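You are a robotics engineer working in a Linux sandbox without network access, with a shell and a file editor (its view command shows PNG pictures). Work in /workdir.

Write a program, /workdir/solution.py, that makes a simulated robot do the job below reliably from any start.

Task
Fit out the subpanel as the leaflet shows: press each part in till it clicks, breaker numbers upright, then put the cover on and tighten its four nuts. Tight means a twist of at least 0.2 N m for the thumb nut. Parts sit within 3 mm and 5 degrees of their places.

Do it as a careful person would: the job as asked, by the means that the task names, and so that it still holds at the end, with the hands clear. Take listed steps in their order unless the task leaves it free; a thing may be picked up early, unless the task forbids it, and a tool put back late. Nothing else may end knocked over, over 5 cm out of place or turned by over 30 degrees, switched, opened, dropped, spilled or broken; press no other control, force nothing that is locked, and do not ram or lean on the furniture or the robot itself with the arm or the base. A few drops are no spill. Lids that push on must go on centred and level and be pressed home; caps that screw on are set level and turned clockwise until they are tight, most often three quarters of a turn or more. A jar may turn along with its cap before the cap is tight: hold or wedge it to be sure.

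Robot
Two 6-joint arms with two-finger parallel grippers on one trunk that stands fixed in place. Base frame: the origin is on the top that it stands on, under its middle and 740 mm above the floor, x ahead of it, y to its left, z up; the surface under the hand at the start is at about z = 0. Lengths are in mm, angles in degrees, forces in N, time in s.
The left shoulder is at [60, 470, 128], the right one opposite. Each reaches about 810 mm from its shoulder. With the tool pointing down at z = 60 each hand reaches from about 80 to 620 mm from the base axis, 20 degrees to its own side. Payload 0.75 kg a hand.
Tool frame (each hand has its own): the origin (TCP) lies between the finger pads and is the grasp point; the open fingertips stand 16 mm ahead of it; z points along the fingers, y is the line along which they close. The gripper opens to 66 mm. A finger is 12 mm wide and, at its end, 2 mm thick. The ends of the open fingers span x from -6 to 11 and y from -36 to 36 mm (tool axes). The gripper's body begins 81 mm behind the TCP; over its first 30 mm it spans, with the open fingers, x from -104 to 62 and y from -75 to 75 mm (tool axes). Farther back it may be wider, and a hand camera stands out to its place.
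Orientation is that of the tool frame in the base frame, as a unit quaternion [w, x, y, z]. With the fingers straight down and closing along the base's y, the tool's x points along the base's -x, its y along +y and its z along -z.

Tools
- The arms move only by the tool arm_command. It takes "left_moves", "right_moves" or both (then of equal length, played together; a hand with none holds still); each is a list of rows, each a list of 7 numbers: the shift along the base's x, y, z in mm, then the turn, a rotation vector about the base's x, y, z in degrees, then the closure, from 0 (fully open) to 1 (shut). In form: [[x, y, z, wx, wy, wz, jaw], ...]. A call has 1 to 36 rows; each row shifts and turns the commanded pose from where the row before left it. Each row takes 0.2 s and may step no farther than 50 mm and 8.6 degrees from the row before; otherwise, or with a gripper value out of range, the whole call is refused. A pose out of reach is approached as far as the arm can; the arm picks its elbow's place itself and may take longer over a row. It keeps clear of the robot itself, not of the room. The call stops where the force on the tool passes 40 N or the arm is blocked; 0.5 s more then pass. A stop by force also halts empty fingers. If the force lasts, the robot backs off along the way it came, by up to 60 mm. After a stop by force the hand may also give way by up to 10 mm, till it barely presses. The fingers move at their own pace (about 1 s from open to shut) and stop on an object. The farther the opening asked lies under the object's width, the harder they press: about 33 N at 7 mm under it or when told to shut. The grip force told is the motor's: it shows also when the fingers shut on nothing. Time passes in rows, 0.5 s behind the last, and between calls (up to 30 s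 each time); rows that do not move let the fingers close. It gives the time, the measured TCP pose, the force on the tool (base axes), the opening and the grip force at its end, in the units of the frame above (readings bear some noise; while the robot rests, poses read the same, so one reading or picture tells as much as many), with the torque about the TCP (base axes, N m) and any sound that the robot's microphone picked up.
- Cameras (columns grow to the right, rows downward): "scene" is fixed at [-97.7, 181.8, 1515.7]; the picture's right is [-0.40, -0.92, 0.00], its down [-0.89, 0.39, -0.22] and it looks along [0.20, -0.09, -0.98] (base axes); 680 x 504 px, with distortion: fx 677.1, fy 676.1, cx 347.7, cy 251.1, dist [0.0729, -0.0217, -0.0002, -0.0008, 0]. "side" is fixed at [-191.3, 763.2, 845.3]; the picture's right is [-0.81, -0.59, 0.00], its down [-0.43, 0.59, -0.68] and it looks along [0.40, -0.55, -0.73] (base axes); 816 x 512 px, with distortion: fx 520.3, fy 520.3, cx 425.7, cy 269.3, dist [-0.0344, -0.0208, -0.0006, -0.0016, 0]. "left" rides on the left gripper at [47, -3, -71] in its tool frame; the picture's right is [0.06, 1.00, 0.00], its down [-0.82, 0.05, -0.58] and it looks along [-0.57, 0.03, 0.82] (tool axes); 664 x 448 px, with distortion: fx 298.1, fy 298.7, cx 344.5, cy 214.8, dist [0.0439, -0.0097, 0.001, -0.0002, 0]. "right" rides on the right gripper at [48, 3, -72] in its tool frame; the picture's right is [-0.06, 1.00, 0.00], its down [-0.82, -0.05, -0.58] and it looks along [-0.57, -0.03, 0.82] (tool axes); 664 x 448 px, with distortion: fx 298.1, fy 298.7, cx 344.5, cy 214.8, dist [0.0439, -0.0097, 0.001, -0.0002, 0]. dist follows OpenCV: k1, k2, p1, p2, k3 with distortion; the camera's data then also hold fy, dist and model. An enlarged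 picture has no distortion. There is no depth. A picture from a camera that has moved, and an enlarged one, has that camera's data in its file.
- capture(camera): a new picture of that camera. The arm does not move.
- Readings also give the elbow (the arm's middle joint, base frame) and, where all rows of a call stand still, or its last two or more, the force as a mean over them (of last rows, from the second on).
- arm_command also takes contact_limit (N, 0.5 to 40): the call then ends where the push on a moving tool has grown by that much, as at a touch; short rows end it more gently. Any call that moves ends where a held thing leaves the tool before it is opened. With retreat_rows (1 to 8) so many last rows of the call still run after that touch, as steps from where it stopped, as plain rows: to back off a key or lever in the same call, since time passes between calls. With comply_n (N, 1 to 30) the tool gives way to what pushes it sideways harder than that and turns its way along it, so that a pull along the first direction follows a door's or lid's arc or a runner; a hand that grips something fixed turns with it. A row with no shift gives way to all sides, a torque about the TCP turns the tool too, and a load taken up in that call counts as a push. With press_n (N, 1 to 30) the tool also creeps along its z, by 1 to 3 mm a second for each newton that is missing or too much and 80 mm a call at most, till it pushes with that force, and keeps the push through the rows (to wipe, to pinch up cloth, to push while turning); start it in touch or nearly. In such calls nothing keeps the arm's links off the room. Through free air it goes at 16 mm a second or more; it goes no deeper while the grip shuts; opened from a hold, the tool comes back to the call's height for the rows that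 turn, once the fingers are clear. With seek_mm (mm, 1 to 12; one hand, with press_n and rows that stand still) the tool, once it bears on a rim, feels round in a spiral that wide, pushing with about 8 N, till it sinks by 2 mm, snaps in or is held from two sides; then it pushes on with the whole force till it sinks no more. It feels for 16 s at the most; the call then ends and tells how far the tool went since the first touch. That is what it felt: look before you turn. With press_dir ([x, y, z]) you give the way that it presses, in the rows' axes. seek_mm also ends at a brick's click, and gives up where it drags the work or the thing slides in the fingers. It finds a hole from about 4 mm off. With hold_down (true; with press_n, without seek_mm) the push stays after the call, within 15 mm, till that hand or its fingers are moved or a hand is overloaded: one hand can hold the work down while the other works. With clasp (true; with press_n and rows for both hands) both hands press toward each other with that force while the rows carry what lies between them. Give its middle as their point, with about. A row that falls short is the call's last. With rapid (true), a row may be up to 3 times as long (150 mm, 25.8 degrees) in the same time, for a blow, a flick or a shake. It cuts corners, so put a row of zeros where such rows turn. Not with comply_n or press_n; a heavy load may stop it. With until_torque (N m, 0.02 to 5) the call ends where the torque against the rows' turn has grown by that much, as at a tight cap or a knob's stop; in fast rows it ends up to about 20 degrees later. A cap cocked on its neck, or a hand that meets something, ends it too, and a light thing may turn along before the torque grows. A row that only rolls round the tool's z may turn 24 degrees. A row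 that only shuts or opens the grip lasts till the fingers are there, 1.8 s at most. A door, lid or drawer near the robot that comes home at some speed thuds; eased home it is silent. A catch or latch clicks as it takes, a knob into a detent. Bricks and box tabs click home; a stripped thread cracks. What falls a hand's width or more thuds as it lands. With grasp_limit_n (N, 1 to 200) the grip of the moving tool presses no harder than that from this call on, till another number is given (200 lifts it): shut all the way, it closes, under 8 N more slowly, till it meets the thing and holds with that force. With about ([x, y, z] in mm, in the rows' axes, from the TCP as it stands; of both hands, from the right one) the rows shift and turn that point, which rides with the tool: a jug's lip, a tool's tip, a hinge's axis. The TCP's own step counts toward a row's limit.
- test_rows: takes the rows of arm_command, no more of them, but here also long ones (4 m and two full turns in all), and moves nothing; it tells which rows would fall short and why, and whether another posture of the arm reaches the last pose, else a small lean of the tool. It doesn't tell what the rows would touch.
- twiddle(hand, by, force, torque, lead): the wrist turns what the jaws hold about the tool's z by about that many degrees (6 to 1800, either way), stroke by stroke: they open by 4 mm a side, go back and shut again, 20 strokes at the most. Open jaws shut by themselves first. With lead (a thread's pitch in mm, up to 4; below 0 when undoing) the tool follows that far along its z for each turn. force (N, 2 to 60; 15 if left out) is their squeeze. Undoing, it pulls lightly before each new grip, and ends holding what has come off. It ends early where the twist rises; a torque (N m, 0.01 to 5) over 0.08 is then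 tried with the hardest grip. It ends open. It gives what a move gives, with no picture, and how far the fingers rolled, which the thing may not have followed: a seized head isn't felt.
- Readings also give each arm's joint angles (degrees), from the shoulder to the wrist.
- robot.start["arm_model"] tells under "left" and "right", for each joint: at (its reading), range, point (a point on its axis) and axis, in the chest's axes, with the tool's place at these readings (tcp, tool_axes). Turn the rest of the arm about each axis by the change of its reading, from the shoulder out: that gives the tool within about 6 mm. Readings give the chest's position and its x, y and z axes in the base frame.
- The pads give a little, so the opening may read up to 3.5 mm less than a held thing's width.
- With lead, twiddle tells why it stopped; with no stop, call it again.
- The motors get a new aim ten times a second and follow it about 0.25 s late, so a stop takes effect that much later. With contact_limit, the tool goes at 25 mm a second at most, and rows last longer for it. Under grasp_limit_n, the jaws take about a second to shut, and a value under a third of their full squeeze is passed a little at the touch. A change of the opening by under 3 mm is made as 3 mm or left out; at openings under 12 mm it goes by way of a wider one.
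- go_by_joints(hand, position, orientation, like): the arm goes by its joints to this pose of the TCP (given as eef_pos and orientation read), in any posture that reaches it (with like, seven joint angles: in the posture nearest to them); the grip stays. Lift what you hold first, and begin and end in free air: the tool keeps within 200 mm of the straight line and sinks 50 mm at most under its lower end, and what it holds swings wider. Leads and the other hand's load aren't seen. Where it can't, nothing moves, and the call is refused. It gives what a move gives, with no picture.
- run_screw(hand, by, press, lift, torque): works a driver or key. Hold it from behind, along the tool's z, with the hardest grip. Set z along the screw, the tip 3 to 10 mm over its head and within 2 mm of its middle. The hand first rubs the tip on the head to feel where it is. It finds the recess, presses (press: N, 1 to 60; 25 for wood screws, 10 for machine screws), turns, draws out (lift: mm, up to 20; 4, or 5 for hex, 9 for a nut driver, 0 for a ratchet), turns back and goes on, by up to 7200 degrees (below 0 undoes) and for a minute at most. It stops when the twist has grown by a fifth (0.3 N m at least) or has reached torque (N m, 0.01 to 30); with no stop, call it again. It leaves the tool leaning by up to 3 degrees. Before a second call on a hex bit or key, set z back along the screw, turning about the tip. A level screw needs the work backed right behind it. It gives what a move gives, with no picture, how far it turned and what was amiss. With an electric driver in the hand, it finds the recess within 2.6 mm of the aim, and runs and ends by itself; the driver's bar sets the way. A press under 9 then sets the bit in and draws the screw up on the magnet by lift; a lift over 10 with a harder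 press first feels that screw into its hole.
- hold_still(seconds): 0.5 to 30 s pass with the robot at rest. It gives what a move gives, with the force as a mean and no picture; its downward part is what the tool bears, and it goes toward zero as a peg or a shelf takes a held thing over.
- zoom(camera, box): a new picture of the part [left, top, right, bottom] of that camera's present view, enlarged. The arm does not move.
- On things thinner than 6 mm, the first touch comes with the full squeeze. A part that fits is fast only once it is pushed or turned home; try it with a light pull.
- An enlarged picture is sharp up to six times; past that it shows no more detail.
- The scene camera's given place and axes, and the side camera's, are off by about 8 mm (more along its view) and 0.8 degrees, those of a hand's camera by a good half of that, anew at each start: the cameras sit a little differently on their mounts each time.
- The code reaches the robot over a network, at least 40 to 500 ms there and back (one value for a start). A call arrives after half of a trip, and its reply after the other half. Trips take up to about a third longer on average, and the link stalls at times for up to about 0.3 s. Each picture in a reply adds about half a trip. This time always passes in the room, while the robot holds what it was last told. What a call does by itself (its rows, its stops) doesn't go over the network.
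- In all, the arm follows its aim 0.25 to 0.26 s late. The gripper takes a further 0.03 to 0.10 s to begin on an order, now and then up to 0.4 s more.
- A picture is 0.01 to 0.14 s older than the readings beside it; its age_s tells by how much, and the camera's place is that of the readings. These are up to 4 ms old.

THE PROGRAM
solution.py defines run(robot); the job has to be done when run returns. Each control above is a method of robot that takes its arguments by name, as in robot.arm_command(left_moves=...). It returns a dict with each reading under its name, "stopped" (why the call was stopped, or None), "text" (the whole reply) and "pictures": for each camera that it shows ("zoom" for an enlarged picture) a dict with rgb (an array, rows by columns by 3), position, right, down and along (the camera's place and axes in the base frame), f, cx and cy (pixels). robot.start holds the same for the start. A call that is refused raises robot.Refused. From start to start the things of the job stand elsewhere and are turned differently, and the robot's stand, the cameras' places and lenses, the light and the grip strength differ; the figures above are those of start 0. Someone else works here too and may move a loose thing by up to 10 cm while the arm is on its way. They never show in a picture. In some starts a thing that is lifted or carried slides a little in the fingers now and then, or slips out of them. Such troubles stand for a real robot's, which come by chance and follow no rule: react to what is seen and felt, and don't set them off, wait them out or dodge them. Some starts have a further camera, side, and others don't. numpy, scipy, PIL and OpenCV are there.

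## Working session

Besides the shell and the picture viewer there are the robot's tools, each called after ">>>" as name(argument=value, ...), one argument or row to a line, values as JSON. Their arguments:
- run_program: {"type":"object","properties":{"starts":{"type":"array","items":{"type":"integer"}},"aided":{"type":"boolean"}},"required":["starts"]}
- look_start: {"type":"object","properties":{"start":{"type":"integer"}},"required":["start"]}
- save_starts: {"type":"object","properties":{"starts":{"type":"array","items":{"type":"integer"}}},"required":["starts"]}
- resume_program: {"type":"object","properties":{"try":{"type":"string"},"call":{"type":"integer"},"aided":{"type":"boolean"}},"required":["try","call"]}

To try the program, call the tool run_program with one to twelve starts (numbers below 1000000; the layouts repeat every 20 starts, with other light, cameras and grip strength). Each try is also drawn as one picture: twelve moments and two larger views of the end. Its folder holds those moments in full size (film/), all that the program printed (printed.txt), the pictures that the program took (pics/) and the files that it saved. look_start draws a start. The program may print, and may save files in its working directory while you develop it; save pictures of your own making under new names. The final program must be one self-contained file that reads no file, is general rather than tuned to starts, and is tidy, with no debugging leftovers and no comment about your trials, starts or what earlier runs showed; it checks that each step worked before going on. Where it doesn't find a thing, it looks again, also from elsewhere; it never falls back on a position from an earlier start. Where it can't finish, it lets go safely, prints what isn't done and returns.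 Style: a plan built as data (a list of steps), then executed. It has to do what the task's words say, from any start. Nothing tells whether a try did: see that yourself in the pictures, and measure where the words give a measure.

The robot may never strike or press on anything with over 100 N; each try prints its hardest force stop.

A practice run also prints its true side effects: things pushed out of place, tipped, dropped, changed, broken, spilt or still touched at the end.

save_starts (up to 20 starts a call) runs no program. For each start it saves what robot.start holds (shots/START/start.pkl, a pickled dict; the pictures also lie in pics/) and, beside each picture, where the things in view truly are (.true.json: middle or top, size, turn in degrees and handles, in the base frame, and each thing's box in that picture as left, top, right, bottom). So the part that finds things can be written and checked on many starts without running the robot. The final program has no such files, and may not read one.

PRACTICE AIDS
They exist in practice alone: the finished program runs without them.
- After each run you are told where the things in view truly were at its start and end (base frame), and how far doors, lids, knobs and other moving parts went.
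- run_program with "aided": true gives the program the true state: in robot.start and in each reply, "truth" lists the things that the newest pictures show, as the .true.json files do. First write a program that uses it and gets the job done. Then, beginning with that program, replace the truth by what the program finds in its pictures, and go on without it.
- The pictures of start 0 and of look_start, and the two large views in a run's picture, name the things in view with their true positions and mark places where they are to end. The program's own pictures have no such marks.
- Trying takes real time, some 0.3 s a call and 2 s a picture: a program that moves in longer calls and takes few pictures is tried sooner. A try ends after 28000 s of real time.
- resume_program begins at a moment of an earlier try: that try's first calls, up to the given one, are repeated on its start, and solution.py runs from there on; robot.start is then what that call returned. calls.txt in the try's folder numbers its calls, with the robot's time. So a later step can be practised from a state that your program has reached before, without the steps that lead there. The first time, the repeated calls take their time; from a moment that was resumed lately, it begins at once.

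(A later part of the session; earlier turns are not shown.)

```bash
cd /workdir && cat src/e_job.py
```

```text
# ---------------------------------------------------------------- the job

TABLE = (30, 680, -700, 700)
CRUISE = 185.0
SEARCH = [(0, 0), (0, 0), (0, -1.5), (0, 1.5), (1.5, 0), (-1.5, 0), (0, 0), (-1.5, -1.5), (1.5, 1.5), (1.5, -1.5), (-1.5, 1.5)]
LOOSE = (0.3, 3, 3, 6, 1, 1)
TILTS = (0, 8, 16, 24, 34, 45)
WAYS = [(False, 0), (False, 8), (False, 16), (True, 0), (True, 8), (False, 24), (True, 16), (True, 24),
        (False, 34), (True, 34), (False, 45), (True, 45)]
STOCK = [(COVER, 1), (DOUBLE_BREAKER, 1), (RED_BREAKER, 3), (BLUE_BREAKER, 2), (YELLOW_BREAKER, 1),
         (GROUND_BAR, 1), (BUSHING, 3), (LUG_COVER, 2), (NEUTRAL_BAR, 1), (NUT, 4)]
VIEWPOINTS = [(-20, 60, 210, -30, (0, 0)), (-60, 110, 140, -80, (0, 8)), (20, 100, 130, -130, (10, 0)),
              (10, 60, 150, -175, (-10, -8)), (-20, 30, 130, -90, (-12, 0)), (-70, 60, 135, -20, (10, 10)),
              (-10, 30, 140, 30, (0, -10))]


@dataclass(eq=False)
class Thing:
    kind: Kind
    pose: np.ndarray
    fitted: bool = False


@dataclass
class Option:
    """A way to hold a thing that has the given pose: grasp is the tool's pose in the thing's frame."""
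    cost: float
    pose: np.ndarray
    grasp: np.ndarray

    @property
    def tool(self):
        return self.pose @ self.grasp


@dataclass
class Load:
    """A thing in a hand: its pose in the tool's frame, and how far off the camera's fit of that pose lies."""
    arm: Arm
    thing: Thing
    grasp: np.ndarray
    held: np.ndarray
    clicks: int
    bias: np.ndarray = field(default_factory=lambda: np.eye(4))

    @property
    def pose(self):
        return self.arm.tool @ self.held

    @property
    def point(self):
        return self.held[:3, 3]

    def tool_for(self, place, *shift):
        return shifted(place @ inv(self.held), *(shift or (0, 0, 0)))


def grasp(kind, spin, tilt):
    """The tool's pose in the frame of a thing that it holds, turned by spin and tilted about the closing line."""
    height = kind.grip + 4 * np.cos(np.radians(tilt)) + 6 * abs(np.sin(np.radians(tilt)))
    pads = level(kind.handle, 0, 90 + spin, height) @ DOWN @ pose(rotation=turn(0, tilt, 0))
    return pads @ pose((-kind.centre, 0, 4 - TIP))


class Job:
    def __init__(self, robot):
        self.robot = robot
        self.arms = [Arm(robot, "left"), Arm(robot, "right")]
        self.things, self.panel, self.views, self.mounts = [], None, [], []
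        self.scene_fix, self.load, self.placed = np.eye(4), None, {}
        columns = [(*arm.chain.shoulder[:2], radius, 0, top, BLACK, 0) for arm in self.arms
                   for radius, top in ((108, 22), (68, 200))]
        self.frame = Shape(drums=columns + [(0, 0, 50, 0, 70, BLACK, 0), (-10, 0, 35, 0, 400, BLACK, 0)], spacing=10)

    def scene(self, but=None):
        return [(thing.kind.shape, thing.pose) for thing in self.things if thing is not but]

    # -------- looking

    def park(self, arm, far=False):
        spot = level(60, 730 * arm.sign, 90 * arm.sign, 330) if far else level(330, 500 * arm.sign, 0, 280)
        arm.travel(spot @ DOWN, 280)

    def overview(self, area=TABLE):
        """Pictures of the area from the scene camera: the whole view and enlarged parts of it."""
        whole = Picture(self.robot.capture(camera="scene")["pictures"]["scene"])
        points = whole.pixels(np.mgrid[area[0]:area[1]:12j, area[2]:area[3]:24j, 30:31].reshape(3, -1).T)
        pictures, size = [whole], whole.size / 2.6
        for corner in np.mgrid[0:1:3j, 0:1:3j].reshape(2, -1).T * (whole.size - size):
            if (np.abs(points - corner - size / 2) < 0.4 * size).all(1).any():
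                reply = self.robot.zoom(camera="scene", box=np.r_[corner, corner + size].round().astype(int).tolist())
                pictures.append(Picture(reply["pictures"]["zoom"]))
        for picture in pictures:
            picture.place = self.scene_fix @ picture.place
        return pictures

    def align_scene(self, pictures):
        """Corrects the scene camera's given place so that it sees the panel where the hands do."""
        picture = max(pictures, key=lambda p: in_view(p, PANEL, self.panel.pose) * p.focal[0] ** 0.2)
        told = inv(picture.place) @ self.panel.pose
        T = sweep(picture, PANEL.shape, told, 0.035 * picture.focal[0], (-1.5, 0, 1.5), step=3)
        T, score, _ = fit(picture, PANEL.shape, T, (8, 8, 12, 0.8, 0.8, 0.8), reaches=(8, 5, 3, 2),
                          pivot=inv(told)[:3, 3], prior=told)
        LOG("align", score, six(self.panel.pose @ inv(T) @ inv(picture.place)))  #DBG
        if score > 0.4:
            self.scene_fix = self.panel.pose @ inv(T) @ inv(picture.place)
            for picture in pictures:
                picture.place = self.scene_fix @ picture.place

    def take_stock(self, pictures):
        for kind, count in STOCK:
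            missing = count - sum(thing.kind is kind for thing in self.things)
            if missing:
                found = find(pictures, kind, TABLE, self.scene(), missing)
                LOG("stock", kind.name, [(round(s, 2), six(T)[[0, 1, 5]].round(1).tolist()) for s, T in found])  #DBG
                self.things += [Thing(kind, T) for score, T in found if score > 0.2]

    def view_panel(self, arm, reach):
        """Adds a view of the panel to those that calibrate the arms; returns where it shows the panel."""
        picture = arm.look()
        back = inv(picture.place)
        others = [(shape, back @ T) for shape, T in [*self.scene(self.panel), arm.fingers()]]
        T = sweep(picture, PANEL.shape, back @ self.panel.pose, reach, (-6, -3, 0, 3, 6), others, step=3)
        T, score, covariance = fit(picture, PANEL.shape, T, (20, 20, 20, 5, 5, 5), others, reaches=(16, 12, 8, 5, 3, 2))
        LOG("view", arm.side, round(score, 2), six(picture.place @ T))  #DBG
        if score > 0.5:
            self.views.append((arm, arm.q, T, covariance))
        return score > 0.5

    def get_ready(self):
        for arm in self.arms:
            arm.reset(shifted(arm.tool, 0, 0, 20))
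            arm.travel(level(290, 470 * arm.sign, 0, 260) @ DOWN, 260)
            self.park(arm, far=True)
        pictures = self.overview()
        for kind in (PANEL, LEAFLET):
            self.things += [Thing(kind, T, True) for score, T in find(pictures, kind, TABLE, self.scene()) if score > 0.3]
        self.panel = self.things[0]
        for arm in self.arms:
            self.park(arm)
            mount, score = fit_fingers(arm.look(), arm.mount)
            LOG("fingers", arm.side, score, six(inv(arm.mount) @ mount))  #DBG
            arm.mount = mount
            self.mounts.append(mount)
        for arm in self.arms:
            for k, (x, y, z, yaw, lean) in enumerate(VIEWPOINTS):
                place = level(x, y * arm.sign, yaw * arm.sign, z) @ pose(rotation=turn(lean[0] * arm.sign, lean[1], 0))
                arm.travel(arm.leaned(self.panel.pose @ place @ DOWN), 0)
                if self.view_panel(arm, 90 if k == 0 else 45) and k == 0:
                    self.panel.pose = calibrate(self.arms, self.views, self.panel.pose, self.mounts)
            self.panel.pose = calibrate(self.arms, self.views, self.panel.pose, self.mounts)
            self.park(arm)
        self.align_scene(pictures)
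        self.take_stock(pictures)

    # -------- choosing holds

    def room(self, tool, opening, but, tips=True):
        """How far the hand, with or without its fingertips, stays from everything but that thing."""
        points = hand_points(round(opening))
        points = apply(tool, points if tips else points[points[:, 2] < 5])
        near = [(shape, T) for shape, T in [*self.scene(but), (self.frame, np.eye(4))]
                if len(shape.colours) > 5 or shape is LEAFLET.shape or np.linalg.norm(T[:2, 3] - tool[:2, 3]) < 200]
        return min(points[:, 2].min() + 6, *(shape.distance(apply(inv(T), points)) for shape, T in near))

    def options(self, arm, thing, place, tilt, slack):
        """The best hold with this tilt on the thing at that place, for each grasp that it can't lose by symmetry."""
        kind, best = thing.kind, {}
        for spin in np.arange(0, 360, 180 if kind.period else 15):
            key = spin if kind.period == 360 else 0
            option = Option(0, place @ level(0, 0, spin - key), grasp(kind, key, tilt))
            swings = (-35, 35) if kind is NUT and place[2, 3] > RIM else (0,)
            span = max(arm.chain.span(option.pose @ level(0, 0, swing) @ option.grasp) for swing in swings)
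            room = self.room(option.tool, kind.width + slack, thing) if span < Chain.STRETCH else 0
            option.cost = 0.3 * max(12 - room, 0) + 0.1 * max(span - 570, 0)
            if room > 1.5 and option.cost < best.get(key, Option(np.inf, 0, 0)).cost:
                q = arm.joints(option.tool)
                if q is not None:
                    above = self.room(shifted(option.tool, 0, 0, 9), kind.width + slack, thing)
                    option.cost += (q[5] / 120) ** 2 + max(12 - above, 0)
                    best[key] = min(option, best.get(key, option), key=lambda choice: choice.cost)
        return best

    def holds(self, arm, thing, start, end, tilt):
        """The best pair of holds (at start, at end) with which this arm can carry the thing, or None."""
        ends = self.options(arm, thing, end, tilt, 8)
        starts = self.options(arm, thing, start, tilt, 16) if ends else {}
        pairs = [(starts[key], ends[key]) for key in starts if key in ends]
        return min(pairs, key=lambda pair: pair[0].cost + pair[1].cost, default=None)

    def free_spots(self, thing, arms):
        """Places on the table, clear of everything else, that these arms reach best."""
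        outlines = [footprint(*other) for other in self.scene(thing)]
        outlines += [footprint(Shape(drums=[(*drum, BLACK, 0)]), np.eye(4)) for drum in self.frame.drums]
        spots = []
        for x, y in np.mgrid[80:500:15, -560:560:15].reshape(2, -1).T:
            span = max(np.hypot(*(arm.chain.shoulder[:2] - (x, y))) for arm in arms)
            for yaw in (0, 90) if span < 640 and thing.kind.period else (0,) if span < 640 else ():
                corners = footprint(thing.kind.shape, level(x, y, yaw))[:, 0]
                room = -max(cv2.pointPolygonTest(outline, (float(a), float(b)), True)
                            for outline in outlines for a, b in [*corners[::len(corners) // 5 + 1], (x, y)])
                if room > 18:
                    spots.append((max(span, 450) + 2 * max(50 - room, 0) + 0.1 * yaw, level(x, y, yaw)))
        return [T for _, T in sorted(spots, key=lambda spot: spot[0])]

    def route(self, things, goal):
        """The next carry that brings one of the things toward the goal: thing, arm, hold at the start, hold at
        the end, and whether that end is the goal. What no arm can carry all the way goes by a spot on the table."""
        finishes = lru_cache(None)(lambda size: [(arm, tilt) for arm in self.arms for tilt in {size, -size}
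                                                 if self.options(arm, things[0], goal, tilt, 8)])
        for relay, size in WAYS:
            if not relay:
                direct = [(thing, arm, *pair, True) for thing in things for arm, tilt in finishes(size)
                          if (pair := self.holds(arm, thing, thing.pose, goal, tilt))]
                if direct:
                    return min(direct, key=lambda hop: hop[2].cost + hop[3].cost)
            for first in TILTS if relay and finishes(size) and things[0].kind is not COVER else ():
                starts = [(min(hold.cost for hold in holds.values()), thing, arm, tilt)
                          for thing in things for arm in self.arms for tilt in {first, -first}
                          if (holds := self.options(arm, thing, thing.pose, tilt, 16))]
                for _, thing, arm, tilt in sorted(starts, key=lambda start: start[0]):
                    for last, last_tilt in finishes(size):
                        for spot in self.free_spots(thing, (arm, last))[:40:4]:
                            pair = self.holds(arm, thing, thing.pose, spot, tilt)
                            if pair and self.holds(last, thing, spot, goal, last_tilt):
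                                return thing, arm, *pair, False
        raise Failed(f"no way to carry the {things[0].kind.name}")

    # -------- picking and putting down

    def use(self, arm):
        for other in self.arms:
            if other is not arm and other.sign * other.tool[1, 3] < 400:
                self.park(other)

    def spot(self, arm, thing):
        """Measures a thing on the table with the hand's camera."""
        picture, kind = arm.look(), thing.kind
        others = [*self.scene(thing), arm.fingers()]
        T, score = measure(picture, kind, thing.pose, others, (8, 8, 0.7, 0.3, 0.3, 8), (18, 12, 8, 5, 3, 2))
        LOG("spot", kind.name, score, hue_match(picture, kind, T), six(inv(thing.pose) @ T))  #DBG
        if score < 0.45:
            raise Failed(f"the {kind.name} is not where it was")
        thing.pose = level(T[0, 3], T[1, 3], yaw_of(T) if kind.period else yaw_of(thing.pose))

    def pick(self, arm, thing, hold):
        """Takes hold of a thing on the table."""
        kind = thing.kind
        self.use(arm)
        arm.jaw, thing.pose = OPEN, hold.pose
        arm.travel(arm.leaned(shifted(hold.tool, 0, 0, max(60, 115 - hold.tool[2, 3]))), CRUISE)
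        self.spot(arm, thing)
        goal = thing.pose @ hold.grasp
        arm.jaw = min(kind.width + 16, OPEN)
        arm.slide(shifted(goal, 0, 0, 24))
        arm.settle(shifted(goal, 0, 0, 24), (2, 2, 5, 2, 2, 2), (0, 0, TIP), 3)
        arm.slide(shifted(goal, 0, 0, 1), speed=10)
        if arm.tool[2, 3] > goal[2, 3] + 5 and arm.force[2] > 5:
            raise Failed(f"something is in the way at the {kind.name}")
        arm.settle(goal, (1.5, 1.5, 1.5, 2, 2, 2), (0, 0, TIP), 3)
        arm.grip(0)
        LOG("gripped", kind.name, arm.opening, six(inv(goal) @ arm.tool))  #DBG
        if not -4 < arm.opening - kind.width < 3:
            raise Failed(f"the fingers missed the {kind.name}")
        arm.holding = arm.opening
        load, picture = Load(arm, thing, hold.grasp, inv(arm.tool) @ thing.pose, arm.clicks), arm.look()
        self.load = load
        load.held[1, 3] = inv(hold.grasp)[1, 3]
        before = load.held  #DBG
        standing, score = self.fit_load(load, picture, (0.3, 1.5, 0.05, 0.05, 0.05, 1))
        load.held = standing if score > 0.4 else load.held
        loose, score = self.fit_load(load, picture, LOOSE)
        load.bias = inv(load.held) @ loose if score > 0.4 else load.bias
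        LOG("standing", score, six(inv(before) @ load.held), six(load.bias))  #DBG
        return load

    def fit_load(self, load, picture, spread):
        arm, kind, back = load.arm, load.thing.kind, inv(picture.place)
        others = [(shape, back @ T) for shape, T in [*self.scene(load.thing), arm.fingers()]]
        spread = (*spread[:5], spread[5] if kind.period else 0.01)
        T, score, _ = fit(picture, kind.shape, back @ load.pose @ load.bias, spread, others, back[:3, 2],
                          (14, 10, 6, 4, 3, 2), (kind.handle, 0, kind.grip + 4))
        return inv(arm.tool) @ picture.place @ T, score

    def check_load(self, load):
        """Looks whether the thing has slid in the fingers."""
        seen, score = self.fit_load(load, load.arm.look(), LOOSE)
        held, points = seen @ inv(load.bias), load.thing.kind.shape.points
        moved = np.linalg.norm(apply(held, points) - apply(load.held, points), axis=1).max()
        LOG("hold", load.thing.kind.name, score, moved, six(inv(load.held) @ held))  #DBG
        if score > 0.45 and moved > 1.2:
            load.held = held

    def carry(self, load, place, height):
        """Lifts a load just clear of what is in its way and takes it, unhurried, to this height over the place."""
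        arm, kind, start = load.arm, load.thing.kind, load.pose
        way, top = gap(start, place), max(height + place[2, 3], start[2, 3] + 15)
        stations = [pose(start[:3, 3] + s * way[:3], turn(s * way[3:]) @ start[:3, :3]) for s in (0, 0.5, 1)]
        swept = cv2.convexHull(np.vstack([footprint(kind.shape, T) for T in stations]))
        for shape, T in self.scene(load.thing):
            if shape is not LEAFLET.shape and apart(swept, footprint(shape, T)) < (15 if kind is COVER else 28):
                top = max(top, apply(T, shape.points)[:, 2].max() + (10 if shape is PANEL.shape else 14))
        goal = load.tool_for(place, 0, 0, height)
        arm.travel(goal, top + max(arm.tool[2, 3] - start[2, 3], goal[2, 3] - height - place[2, 3]), 25, True)
        self.check_load(load)

    def put_down(self, load, place):
        arm, thing = load.arm, load.thing
        self.carry(load, place, 20)
        arm.slide(load.tool_for(place, 0, 0, 7), speed=10)
        arm.slide(load.tool_for(place, 0, 0, -2), speed=5, free=False)
        LOG("put", six(load.pose), arm.force)  #DBG
        thing.pose = level(*load.pose[:2, 3], yaw_of(load.pose))
        arm.push(0, load.point)
        arm.grip(thing.kind.width + 10)
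        self.load = None
        arm.rise(45, speed=20)

    def fetch(self, kind, seat):
        """Takes a thing of the kind into a hand that reaches the seat; returns it and the pose that it is to have."""
        things = [thing for thing in self.things if thing.kind is kind and not thing.fitted]
        if not things:
            raise Failed(f"no {kind.name} in sight")
        for _ in range(3):
            thing, arm, start, end, last = self.route(things, seat)
            LOG("route", kind.name, arm.side, last, "tilt", np.degrees(np.arccos(-0.99999 * start.tool[2, 2])), start.cost, end.cost, six(start.pose)[[0, 1, 5]], six(end.pose)[[0, 1, 5]])  #DBG
            load = self.pick(arm, thing, start)
            if last:
                return load, end.pose
            self.put_down(load, end.pose)
            things = [thing]
        raise Failed(f"the {kind.name} can't be brought to its place")

    # -------- fitting

    def bring(self, step):
        """Brings a thing into the step's seat; returns the load and that seat."""
        load, seat = self.fetch(step.kind, self.panel.pose @ step.seat)
        self.carry(load, shifted(seat, *step.beside, 0), step.kind.entry + 20)
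        if any(step.beside):
            load.arm.slide(load.tool_for(seat, *step.beside, step.kind.entry + 11), speed=10)
        self.lower_in(load, seat)
        return load, seat

    def leave(self, step, load, seat):
        load.thing.pose, load.thing.fitted = seat, True
        self.load, self.placed[step] = None, load

    def lower_in(self, load, seat):
        """Lowers a load into its seat. If it comes to sit on a rim, tries again round about."""
        arm, kind = load.arm, load.thing.kind
        within = (0.8, 0.8, 3, 0.6, 0.6, 0.25) if kind is COVER else (0.8, 0.8, 3, 1.2, 1.2, 0.8 if kind.period else 5)
        for offset in SEARCH:
            arm.slide(load.tool_for(seat, *offset, kind.entry + 6), speed=8)
            arm.settle(load.tool_for(seat, *offset, kind.entry + 5), within, load.point, 4)
            arm.slide(load.tool_for(seat, *offset, kind.entry - 3), speed=4, free=False)
            height = load.pose[2, 3] - seat[2, 3]
            for newtons in (4, 6, 8, 8, 8, 8):
                arm.push(newtons, load.point)
                before, height = height, load.pose[2, 3] - seat[2, 3]
                LOG("lower", newtons, gap(seat, load.pose), arm.force)  #DBG
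                if height < 1.5 or before - height < 0.5 and newtons == 8:
                    break
            if height < kind.sunk:
                return
            arm.push(0, load.point)
            arm.rise(kind.entry + 14 - height, speed=8)
            self.check_load(load)
        raise Failed(f"the {kind.name} does not go into its place")

    def press(self, arm, point, forces, clicks):
        """Presses harder and harder till there is a new click, or the hand slides down the thing."""
        start, gain = arm.tool[2, 3], 1.0
        for newtons in forces:
            if arm.clicks > clicks or arm.tool[2, 3] < start - 4.5:
                break
            stopped = arm.push(gain * newtons, point)
            LOG("press", newtons, gain, arm.tool[2, 3] - start, arm.force, arm.clicks > clicks)  #DBG
            if stopped:
                break
            gain = np.clip(gain * newtons / max(arm.force[2], 1), 0.75, 1.15)
        arm.push(0, point)
        return arm.clicks > clicks

    def press_in(self, step):
        """Sets a part in and presses till it clicks: with the holding fingers first, then on its top."""
        kind, clicked = step.kind, False
        if step not in self.placed:
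            load, seat = self.bring(step)
            self.leave(step, load, seat)
            clicked = self.press(load.arm, load.point, (19, 28, 36), load.clicks)
            load.arm.grip(kind.width + 10)
        load = self.placed[step]
        arm, tips = load.arm, pose((3.5, 0, TIP))
        on_top = pose(load.thing.pose[:3, 3] + (0, 0, kind.top), (load.thing.pose @ load.grasp)[:3, :3]) @ inv(tips)
        for _ in range(0 if clicked else 2):
            arm.travel(shifted(on_top, 0, 0, 16), 0 if np.linalg.norm(gap(arm.tool, on_top)[:2]) < 20 else CRUISE)
            arm.grip(kind.straddle)
            arm.slide(shifted(on_top, 0, 0, 7), speed=8)
            arm.settle(shifted(on_top, 0, 0, 6), (1.3, 1.3, 3, 3, 3, 5), tips[:3, 3], 3)
            arm.slide(shifted(on_top, 0, 0, -3), speed=4, free=False)
            if clicked := self.press(arm, tips[:3, 3], (20, 30, 37, 46), load.clicks):
                break
        arm.rise(45, speed=15)
        if not clicked:
            raise Failed(f"the {kind.name} did not click")

    def lay_on(self, step):
        load, seat = self.bring(step)
        self.leave(step, load, seat)
        load.arm.push(0, load.point)
        load.arm.grip(step.kind.width + 12)
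        load.arm.rise(45, speed=15)

    # -------- nuts

    def free_spins(self, load, seat):
        """How far the hand can turn about the stud with its hold on the nut: clockwise and the other way."""
        ends = []
        for direction in (-10, 10):
            spin, roll = 0, load.arm.needed(seat @ load.grasp)[5]
            while abs(spin) < 300:
                tools = [seat @ level(0, 0, spin + direction, z) @ load.grasp for z in (0, NUT.entry)]
                readings = [load.arm.joints(tool) for tool in tools]
                if any(q is None or abs(q[5]) > 160 or abs(q[5] - roll) > 40 for q in readings) \
                        or self.room(tools[0], NUT.width + 12, load.thing, False) < 3:
                    break
                spin, roll = spin + direction, readings[0][5]
            ends.append(spin)
        return ends

    def swing(self, load, seat, start, end, height, sink=0.0, **options):
        """Turns the hand about the stud from one spin to another, with the nut at this height over its seat."""
        shares = np.linspace(0, 1, int(abs(end - start) / 20) + 2)[1:]
        path = [load.arm.needed(seat @ level(0, 0, start + s * (end - start), height - s * sink) @ load.grasp)
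                for s in shares]
        return load.arm.follow(path, 20, rapid=load.grasp[2, 2] < -0.999, **options)

    def nut_height(self, load, seat, height):
        arm = load.arm
        T, score = measure(arm.look(), NUT, shifted(seat, 0, 0, height), [*self.scene(load.thing), arm.fingers()],
                           (0.4, 0.4, 2, 0.1, 0.1, 0.01), (8, 5, 3, 2))
        LOG("nut", score, gap(seat, T)[:3], "hand", gap(seat, arm.tool @ inv(load.grasp))[:3])  #DBG
        if score < 0.35:
            raise Failed("the thumb nut is not on its stud")
        return T[2, 3] - seat[2, 3]

    def twist(self, arm):
        return arm.reply[arm.side + "_moment"][2]

    def holds_twist(self, arm, needed):
        """Leans on the gripped nut with the wrist, a little more each time; returns whether it stands that twist."""
        clockwise = -np.sign(arm.rates((0, 0, 0))[5, 5]) * np.eye(6)[5]
        for _ in range(10):
            arm.send([arm.aim + 0.9 * clockwise] * 2)
            LOG("twist", self.twist(arm), arm.q[5], arm.aim[5] - arm.q[5], arm.opening)  #DBG
            if self.twist(arm) >= needed:
                return True
        return False

    def screw_on(self, step):
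        """Starts a nut on its stud, runs it down stroke by stroke and tightens it."""
        if step not in self.placed:
            load, seat = self.bring(step)
            for attempt in range(4):
                low = self.free_spins(load, seat)[0]
                load.arm.push(0, load.point)
                height = load.pose[2, 3] - seat[2, 3]
                self.swing(load, seat, 0, low, height, 1.5, free=False)
                seat, height = seat @ level(0, 0, low), load.pose[2, 3]
                load.arm.push(2, load.point, (0, 0, 1))
                LOG("pull", load.pose[2, 3] - height, load.arm.force)  #DBG
                if load.pose[2, 3] < height + 1.2:
                    break
                load.arm.rise(12, speed=8)
                seat = seat @ level(0, 0, self.free_spins(load, seat)[1] / 2)
                load.arm.travel(load.tool_for(seat, 0, 0, NUT.entry + 12), 0)
                self.check_load(load)
                self.lower_in(load, seat)
            self.leave(step, load, seat)
            load.arm.push(0, load.point)
        load = self.placed[step]
        arm, seat = load.arm, load.thing.pose
        (low, high), spin, height, drags = self.free_spins(load, seat), 0, 7.0, []
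        if np.linalg.norm(gap(arm.tool, seat @ load.grasp)[:2]) > 20:
            arm.travel(shifted(seat @ load.grasp, 0, 0, 40), CRUISE)
            height = self.nut_height(load, seat, 4)
            arm.slide(shifted(seat @ load.grasp, 0, 0, height), speed=10)
        LOG("spins", low, high)  #DBG
        for stroke in range(int(3600 / max(high - low, 60))):
            arm.grip(NUT.width + 12)
            self.swing(load, seat, spin, high, height)
            if stroke % max(1, round(250 / (high - low))) == 0:
                height = self.nut_height(load, seat, height)
            arm.settle(seat @ level(0, 0, high, height) @ load.grasp, (2, 2, 2, 3, 3, 9), (0, 0, TIP), 2)
            arm.grip(0)
            if not -4 < arm.opening - NUT.width < 3:
                raise Failed("the fingers missed the thumb nut")
            if height < 1 and self.holds_twist(arm, np.median(drags or [0.1]) + 0.28):
                break
            sink = min(PITCH * (high - low) / 360, max(height, 0))
            stopped = self.swing(load, seat, high, low, height, sink, free=False, until_torque=0.15)
            turned = yaw_of(inv(seat @ level(0, 0, high)) @ arm.tool @ inv(load.grasp))
            spin = high - (-turned + 20) % 360 + 20 if stopped else low
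            height -= sink * (high - spin) / (high - low)
            drags += [] if stopped else [self.twist(arm)]
            LOG("stroke", stroke, height, spin, stopped, self.twist(arm), arm.opening)  #DBG
            arm.push(0, load.point) if stopped else None
        else:
            raise Failed("the thumb nut does not get tight")
        arm.push(0, load.point)
        arm.grip(NUT.width + 12)
        arm.rise(45, speed=15)

    # -------- setbacks

    def let_go(self):
        """Puts down what a hand still holds and takes both hands up."""
        load, self.load = self.load, None
        if load and load.arm.holding:
            arm, thing = load.arm, load.thing
            arm.push(0, load.point)
            spots = [thing.pose, *self.free_spots(thing, [arm])]
            self.put_down(load, next(T for T in spots if arm.joints(load.tool_for(T)) is not None))
        for arm in self.arms:
            if arm.tool[2, 3] < CRUISE - 5:
                arm.push(0, (0, 0, 0))
                arm.grip(max(arm.jaw, arm.opening + 10))
                arm.rise(CRUISE - arm.tool[2, 3], speed=20, free=False)

    def look_again(self):
        """Finds the loose things anew."""
        self.let_go()
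        for arm in self.arms:
            arm.jaw = OPEN
            self.park(arm)
            self.park(arm, far=True)
        self.things = [thing for thing in self.things if thing.fitted]
        pictures = self.overview()
        for arm in self.arms:
            self.park(arm)
        self.take_stock(pictures)
```

```bash
cd /workdir && cat src/z_plan.py src/a0_head.py src/b_models.py src/build.py dev/main.py dev/harness.py solution.py
```

```text
# ---------------------------------------------------------------- the plan

@dataclass(eq=False)
class Step:
    name: str
    action: object
    kind: Kind
    seat: np.ndarray  # in the panel's frame
    beside: tuple = (0, 0)  # it comes down at this offset, clear of its neighbour


SINGLES = [RED_BREAKER, BLUE_BREAKER, YELLOW_BREAKER, RED_BREAKER, RED_BREAKER, BLUE_BREAKER]
PLAN = [
    *(Step(f"bushing {i + 1}", Job.press_in, BUSHING, level(*hole, z=5)) for i, hole in enumerate(HOLES)),
    Step("neutral bar", Job.press_in, NEUTRAL_BAR, level(76.2, 86.1, z=FLOOR)),
    Step("ground bar", Job.press_in, GROUND_BAR, level(76.2, -86.1, z=FLOOR)),
    *(Step(f"lug cover {i + 1}", Job.press_in, LUG_COVER, level(*lug, z=FLOOR)) for i, lug in enumerate(LUGS)),
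    Step("main breaker in slots 1 and 2", Job.press_in, DOUBLE_BREAKER, level(-5, 3 * SLOT, z=19.5)),
    *(Step(f"{kind.name} in slot {i + 3}", Job.press_in, kind, level(-5, (1.5 - i) * SLOT, z=19.5), (0, -7))
      for i, kind in enumerate(SINGLES)),
    Step("cover", Job.lay_on, COVER, level(0, 0, z=RIM)),
    *(Step(f"thumb nut {i + 1}", Job.screw_on, NUT, level(*stud, z=71.7)) for i, stud in enumerate(STUDS)),
]


def carry_out(job, step):
    """Does a step, looking afresh after each setback; returns whether it worked."""
    for _ in range(4):
        try:
            step.action(job, step)
            return True
        except Failed as reason:
            print(f"{step.name}: {reason}")
            LOG("FAILED", step.name, reason)  #DBG
            CHECKPOINT(job, "failed", step=PLAN.index(step), failed=True)  #DBG
            job.look_again()
    return False
"""Fits out the subpanel: bushings, bars, lug covers, breakers, the cover and its four thumb nuts.

Lengths are in mm, angles in degrees, forces in N. Poses are 4 x 4 matrices in the base frame.
"""
from dataclasses import dataclass, field
from functools import lru_cache

import cv2
import numpy as np
from scipy.optimize import least_squares
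from scipy.spatial.transform import Rotation




# ---------------------------------------------------------------- the things of the job

GREY, DARK, COPPER, GREEN = (135, 140, 148), (62, 63, 66), (190, 110, 65), (50, 108, 66)
WHITE, STEEL, BRASS, BLACK = (210, 210, 208), (185, 187, 191), (158, 120, 54), (55, 55, 57)
YELLOW, RED, BLUE, SHEET = (200, 163, 42), (168, 60, 58), (58, 90, 150), (135, 142, 155)
FLOOR, RIM, SLOT, PITCH = 14.0, 67.5, 26.5, 1.25
HOLES = [(-82, 75), (-82, 0), (-82, -75)]
LUGS = [(76.1, 21), (76.1, -21)]
STUDS = [(-104, 134), (104, -134), (104, 134), (-104, -134)]


def both(span):
    return span, (-span[1], -span[0])


def disc(x, y, radius, z, colour):
    return x, y, radius, z - 0.3, z + 0.02, colour, 1.0


def panel_shape():
    blocks = [box((-117, 117), (-147, 147), (0, FLOOR), GREY, 0),
              box((-48.3, 38.5), (-108, 108), (FLOOR, 19.5), DARK),
              box((8.9, 29.7), (-104.4, 104.4), (19.5, 19.7), COPPER)]
    blocks += [box(x, (-148, 148), (0, RIM), GREY, 0.5) for x in both((115, 118))]
    blocks += [box((-118, 118), y, (0, RIM), GREY, 0.5) for y in both((145, 148))]
    blocks += [box(x, y, (64, RIM), GREY, 0.5) for x in both((92.8, 115)) for y in both((122.8, 145))]
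    blocks += [box(x, (-108, 108), (19.5, 26), DARK) for x in ((-48.3, -43.2), (33.4, 38.5))]
    blocks += [box((11.5, 27.3), (y - 0.8, y + 0.8), (19.7, 27.4), (150, 75, 40), 0.5)
               for y in SLOT * (np.arange(8) - 3.5)]
    blocks += [box((38.5, x), (y - 5, y + 5), (FLOOR, 14.5), COPPER) for x, y in LUGS]
    for y, colour in ((86.1, WHITE), (-86.1, GREEN)):
        blocks += [box((62.8, 89.6), (y - 34.5, y + 34.5), (FLOOR, 14.3), colour, 0)]
        blocks += [box(x, (y - 34.5, y + 34.5), (FLOOR, 18), colour) for x in ((62.8, 66.6), (85.8, 89.6))]
        blocks += [box((62.8, 89.6), (y + a, y + b), (FLOOR, 18), colour) for a, b in both((30.7, 34.5))]
    drums = [(x, y, 3.8, RIM, 81.4, STEEL, 0.5) for x, y in STUDS]
    drums += [(x, y, 7.9, FLOOR, 30, STEEL, 1.0) for x, y in LUGS]
    drums += [disc(x, y, 11, FLOOR, (85, 70, 48)) for x, y in HOLES]
    return Shape(blocks, drums, 4.0)


def leaflet_shape():
    front = [(x + 148 * up, y, 257 * up) for up in (0, 1) for y in (-210, 210) for x in (0, 2)]
    return Shape([(np.array(front, float), (225, 222, 210), 1.0)], spacing=10.0)


def cover_shape():
    blocks = [box(x, (-148, 148), (0, 2), SHEET) for x in ((-118, -28.4), (18.3, 118))]
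    blocks += [box((-28.4, 18.3), y, (0, 2), SHEET) for y in both((106.8, 148))]
    blocks += [box((36.3, 47.7), (-34.5, 34.5), (2, 24.5), BLACK, 0.5), box((-70.8, -34.4), (-106.2, 106.2), (2, 2.1), WHITE)]
    return Shape(blocks, [disc(x, y, 4.4, 2, WOOD) for x, y in STUDS], 4.0)


def breaker_shape(colour, poles=1):
    more = SLOT / 2 * (poles - 1)
    blocks = [box((-38, 38), (-12.6 - more, 12.6 + more), (0, 46), BLACK),
              box((-22, 22), (-12.6 - more, 12.6 + more), (46, 60), colour),
              box((-2, 6.4), (-5.5 - more, 5.5 + more), (60, 69), BLACK, 0.5)]
    return Shape(blocks, [(-30.5, y, 3.9, 46, 47, STEEL, 1.0) for y in {-more, more}], 2.5)


def bar_shape(colour):
    return Shape([box((-9.1, 9.1), (-30, 30), (0, 15), colour),
                  box((-5.1, 5.1), (-28, 28), (15, 25.1), (165, 165, 166))], spacing=2.0)


def round_shape(neck, shoulder, radius, top, colour, bore=None, shade=None):
    drums = [(0, 0, radius, shoulder, top, colour, 1.0), (0, 0, neck, 0, shoulder, colour, 0.5)]
    return Shape([], drums + ([disc(0, 0, bore, top, shade)] if bore else []), 2.0)


@dataclass(eq=False)
class Kind:
    """A kind of thing, with its origin in the middle of its underside."""
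    name: str
    shape: Shape
    period: float = 360  # the turn after which it looks the same; 0 if it is round
    width: float = 0  # the fingers close on this width, along its x,
    grip: float = 0  # with their tips at this height,
    handle: float = 0  # this far along its x,
    centre: float = 2.0  # and with its middle at this x of the tool
    entry: float = 0  # how far over its seat it first meets the panel
    sunk: float = 2.5  # and under which height it is in
    top: float = 0  # the height at which fingertips press it home,
    straddle: float = 0  # with this opening
    faces_robot: bool = False


def breaker(name, colour, poles=1):
    return Kind(name, breaker_shape(colour, poles), 360, 44, 48.5, entry=6.5, top=60, straddle=30)


def bar(name, colour):
    return Kind(name, bar_shape(colour), 180, 10.2, 17, entry=4, top=25.1)


PANEL = Kind("panel", panel_shape(), faces_robot=True)
LEAFLET = Kind("leaflet", leaflet_shape(), faces_robot=True)
COVER = Kind("cover", cover_shape(), 360, 12, 5, handle=42, entry=14.5, sunk=3)
BUSHING = Kind("bushing", round_shape(10.7, 9, 16, 22, WHITE, 7.3, (85, 85, 85)), 0, 32, 13.5, entry=9, sunk=3.5, top=22, straddle=22)
LUG_COVER = Kind("lug cover", Shape([], [(0, 0, 12.5, 0, 22, YELLOW, 1), (0, 0, 11.5, 22, 23, YELLOW, 0)], 2), 0, 25, 11,
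                 entry=18, sunk=7, top=23)
NUT = Kind("thumb nut", round_shape(8.3, 5.3, 12.8, 14.6, BRASS, 4.05, (70, 45, 15)), 0, 25.6, 3.5, entry=11.8, sunk=9.8)
NEUTRAL_BAR, GROUND_BAR = bar("neutral bar", (178, 174, 168)), bar("ground bar", GREEN)
DOUBLE_BREAKER, RED_BREAKER = breaker("double breaker", BLACK, 2), breaker("red breaker", RED)
BLUE_BREAKER, YELLOW_BREAKER = breaker("blue breaker", BLUE), breaker("yellow breaker", YELLOW)
import glob,sys,os
here=os.path.dirname(os.path.abspath(__file__))
text=''.join(open(f).read() for f in sorted(glob.glob(here+'/[a-z]*_*.py')))
open(here+'/../dev/sol.py','w').write(text+'\n\ndef LOG(*a):\n    pass\n')
if 'final' in sys.argv: open(here+'/../solution.py','w').write(''.join(l for l in text.splitlines(True) if '#DBG' not in l))
from harness import *
from sol import *
from harness import LOG
import traceback
def steps(job,first=0,last=99,skip=()):
    for i,step in list(enumerate(PLAN))[first:last]:
        if i in skip: continue
        checkpoint(job,step.name,step=i)
        try:
            if not carry_out(job,step): print('GAVE UP',step.name); LOG('GAVE UP',step.name); return
        except Exception: LOG(traceback.format_exc()); print('CRASH at',step.name); return
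    checkpoint(job,'end',step=i+1)
    for arm in job.arms: job.park(arm)
    print('DONE')
def fresh(robot,last=99,skip=()):
    job=Job(Rec(robot)); job.get_ready(); steps(job,0,last,skip)
def resume(robot,n=99,skip=()):
    job,x=auto_restore(robot)
    for k,v in dict(load=None,placed={}).items(): job.__dict__.setdefault(k,v)
    if x.get('failed'): job.look_again()
    steps(job,x['step'],x['step']+n,skip)
import os; os.environ['OMP_NUM_THREADS']=os.environ['OPENBLAS_NUM_THREADS']='1'
import sys,pickle,time,numpy as np,cv2
cv2.setNumThreads(1)
import sol
np.set_printoptions(precision=2,suppress=True,linewidth=200)
LOGF=[None]; REC=[None]
def LOG(*a):
    if LOGF[0] is None: LOGF[0]=open('log.txt','a')
    r=REC[0]
    print(f'#{r.n if r else 0}',*[round(float(x),2) if isinstance(x,(float,np.floating)) else x for x in a],file=LOGF[0],flush=True)
sol.LOG=LOG
SKIP=('time_s','left_','right_','chest ')
class Rec:
    def __init__(s,robot,n=0): s._r=robot; s.n=n; s.start=robot.start; s.Refused=robot.Refused; REC[0]=s; s.f=open('replies.pkl','ab')
    def __getattr__(s,k):
        f=getattr(s._r,k)
        def call(**a):
            try: r=f(**a)
            except s.Refused as e: s.n+=1; LOG('REFUSED',k,e); raise
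            s.n+=1
            extra=[l for l in r['text'].split('\n') if not l.startswith(SKIP) and 'joints allow' not in l] if k not in('capture','zoom') else []
            if extra or r['stopped']: LOG('>>',k,r['stopped'],extra)
            pickle.dump((s.n,k,a,{x:y for x,y in r.items() if x not in('pictures',)}),s.f); s.f.flush()
            return r
        return call
KINDS={v.name:v for v in vars(sol).values() if isinstance(v,sol.Kind)}; KINDS.update({'step '+v.name:v for v in sol.PLAN})
class P(pickle.Pickler):
    def persistent_id(s,o): return 'step '+o.name if isinstance(o,sol.Step) else o.name if isinstance(o,sol.Kind) else 'robot' if isinstance(o,Rec) else None
def checkpoint(job,name=None,**extra):
    n=REC[0].n
    with open(f'ck_{n}.pkl','wb') as f: P(f).dump((job,extra))
    LOG('checkpoint',name)
def restore(path,robot=None):
    rec=Rec(robot,int(path.split('_')[-1][:-4])) if robot else None
    class U(pickle.Unpickler):
        def persistent_load(s,i): return rec if i=='robot' else KINDS[i]
    return U(open(path,'rb')).load()
sol.CHECKPOINT=checkpoint
def replay(job,d,upto):
    f=open(d+'/replies.pkl','rb'); aims={a.side:a.chain.forward(a.aim)[0] for a in job.arms}
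    while True:
        try: n,k,args,r=pickle.load(f)
        except EOFError: break
        if n>upto: break
        for arm in job.arms:
            s=arm.side
            if k=='arm_command' and s+'_moves' in args:
                for row in args[s+'_moves']: aims[s]=sol.pose(aims[s][:3,3]+row[:3],sol.turn(row[3:6])@aims[s][:3,:3]); arm.jaw=66*(1-row[6])
                arm.read(r); arm.aim=arm.chain.solve(aims[s],arm.q)
    if REC[0]: REC[0].n=upto
def auto_restore(robot):
    import glob
    t=robot.start['time_s']; c=[]
    for f in glob.glob('/workdir/runs/*/ck_*.pkl'):
        try:
            job,_=restore(f)
        except Exception: continue
        r=max((a.reply for a in job.arms),key=lambda r:r['time_s'])
        c.append((sum(np.abs(np.subtract(r[s+'_eef_pos'],robot.start[s+'_eef_pos'])).sum() for s in ('left','right'))+.02*abs(r['time_s']-t),f))
    d,f=min(c); out=restore(f,robot); LOG('restored',f,d); return out
import sys; sys.path.insert(0,'/workdir/dev')
import main
def run(robot): main.resume(robot)
```

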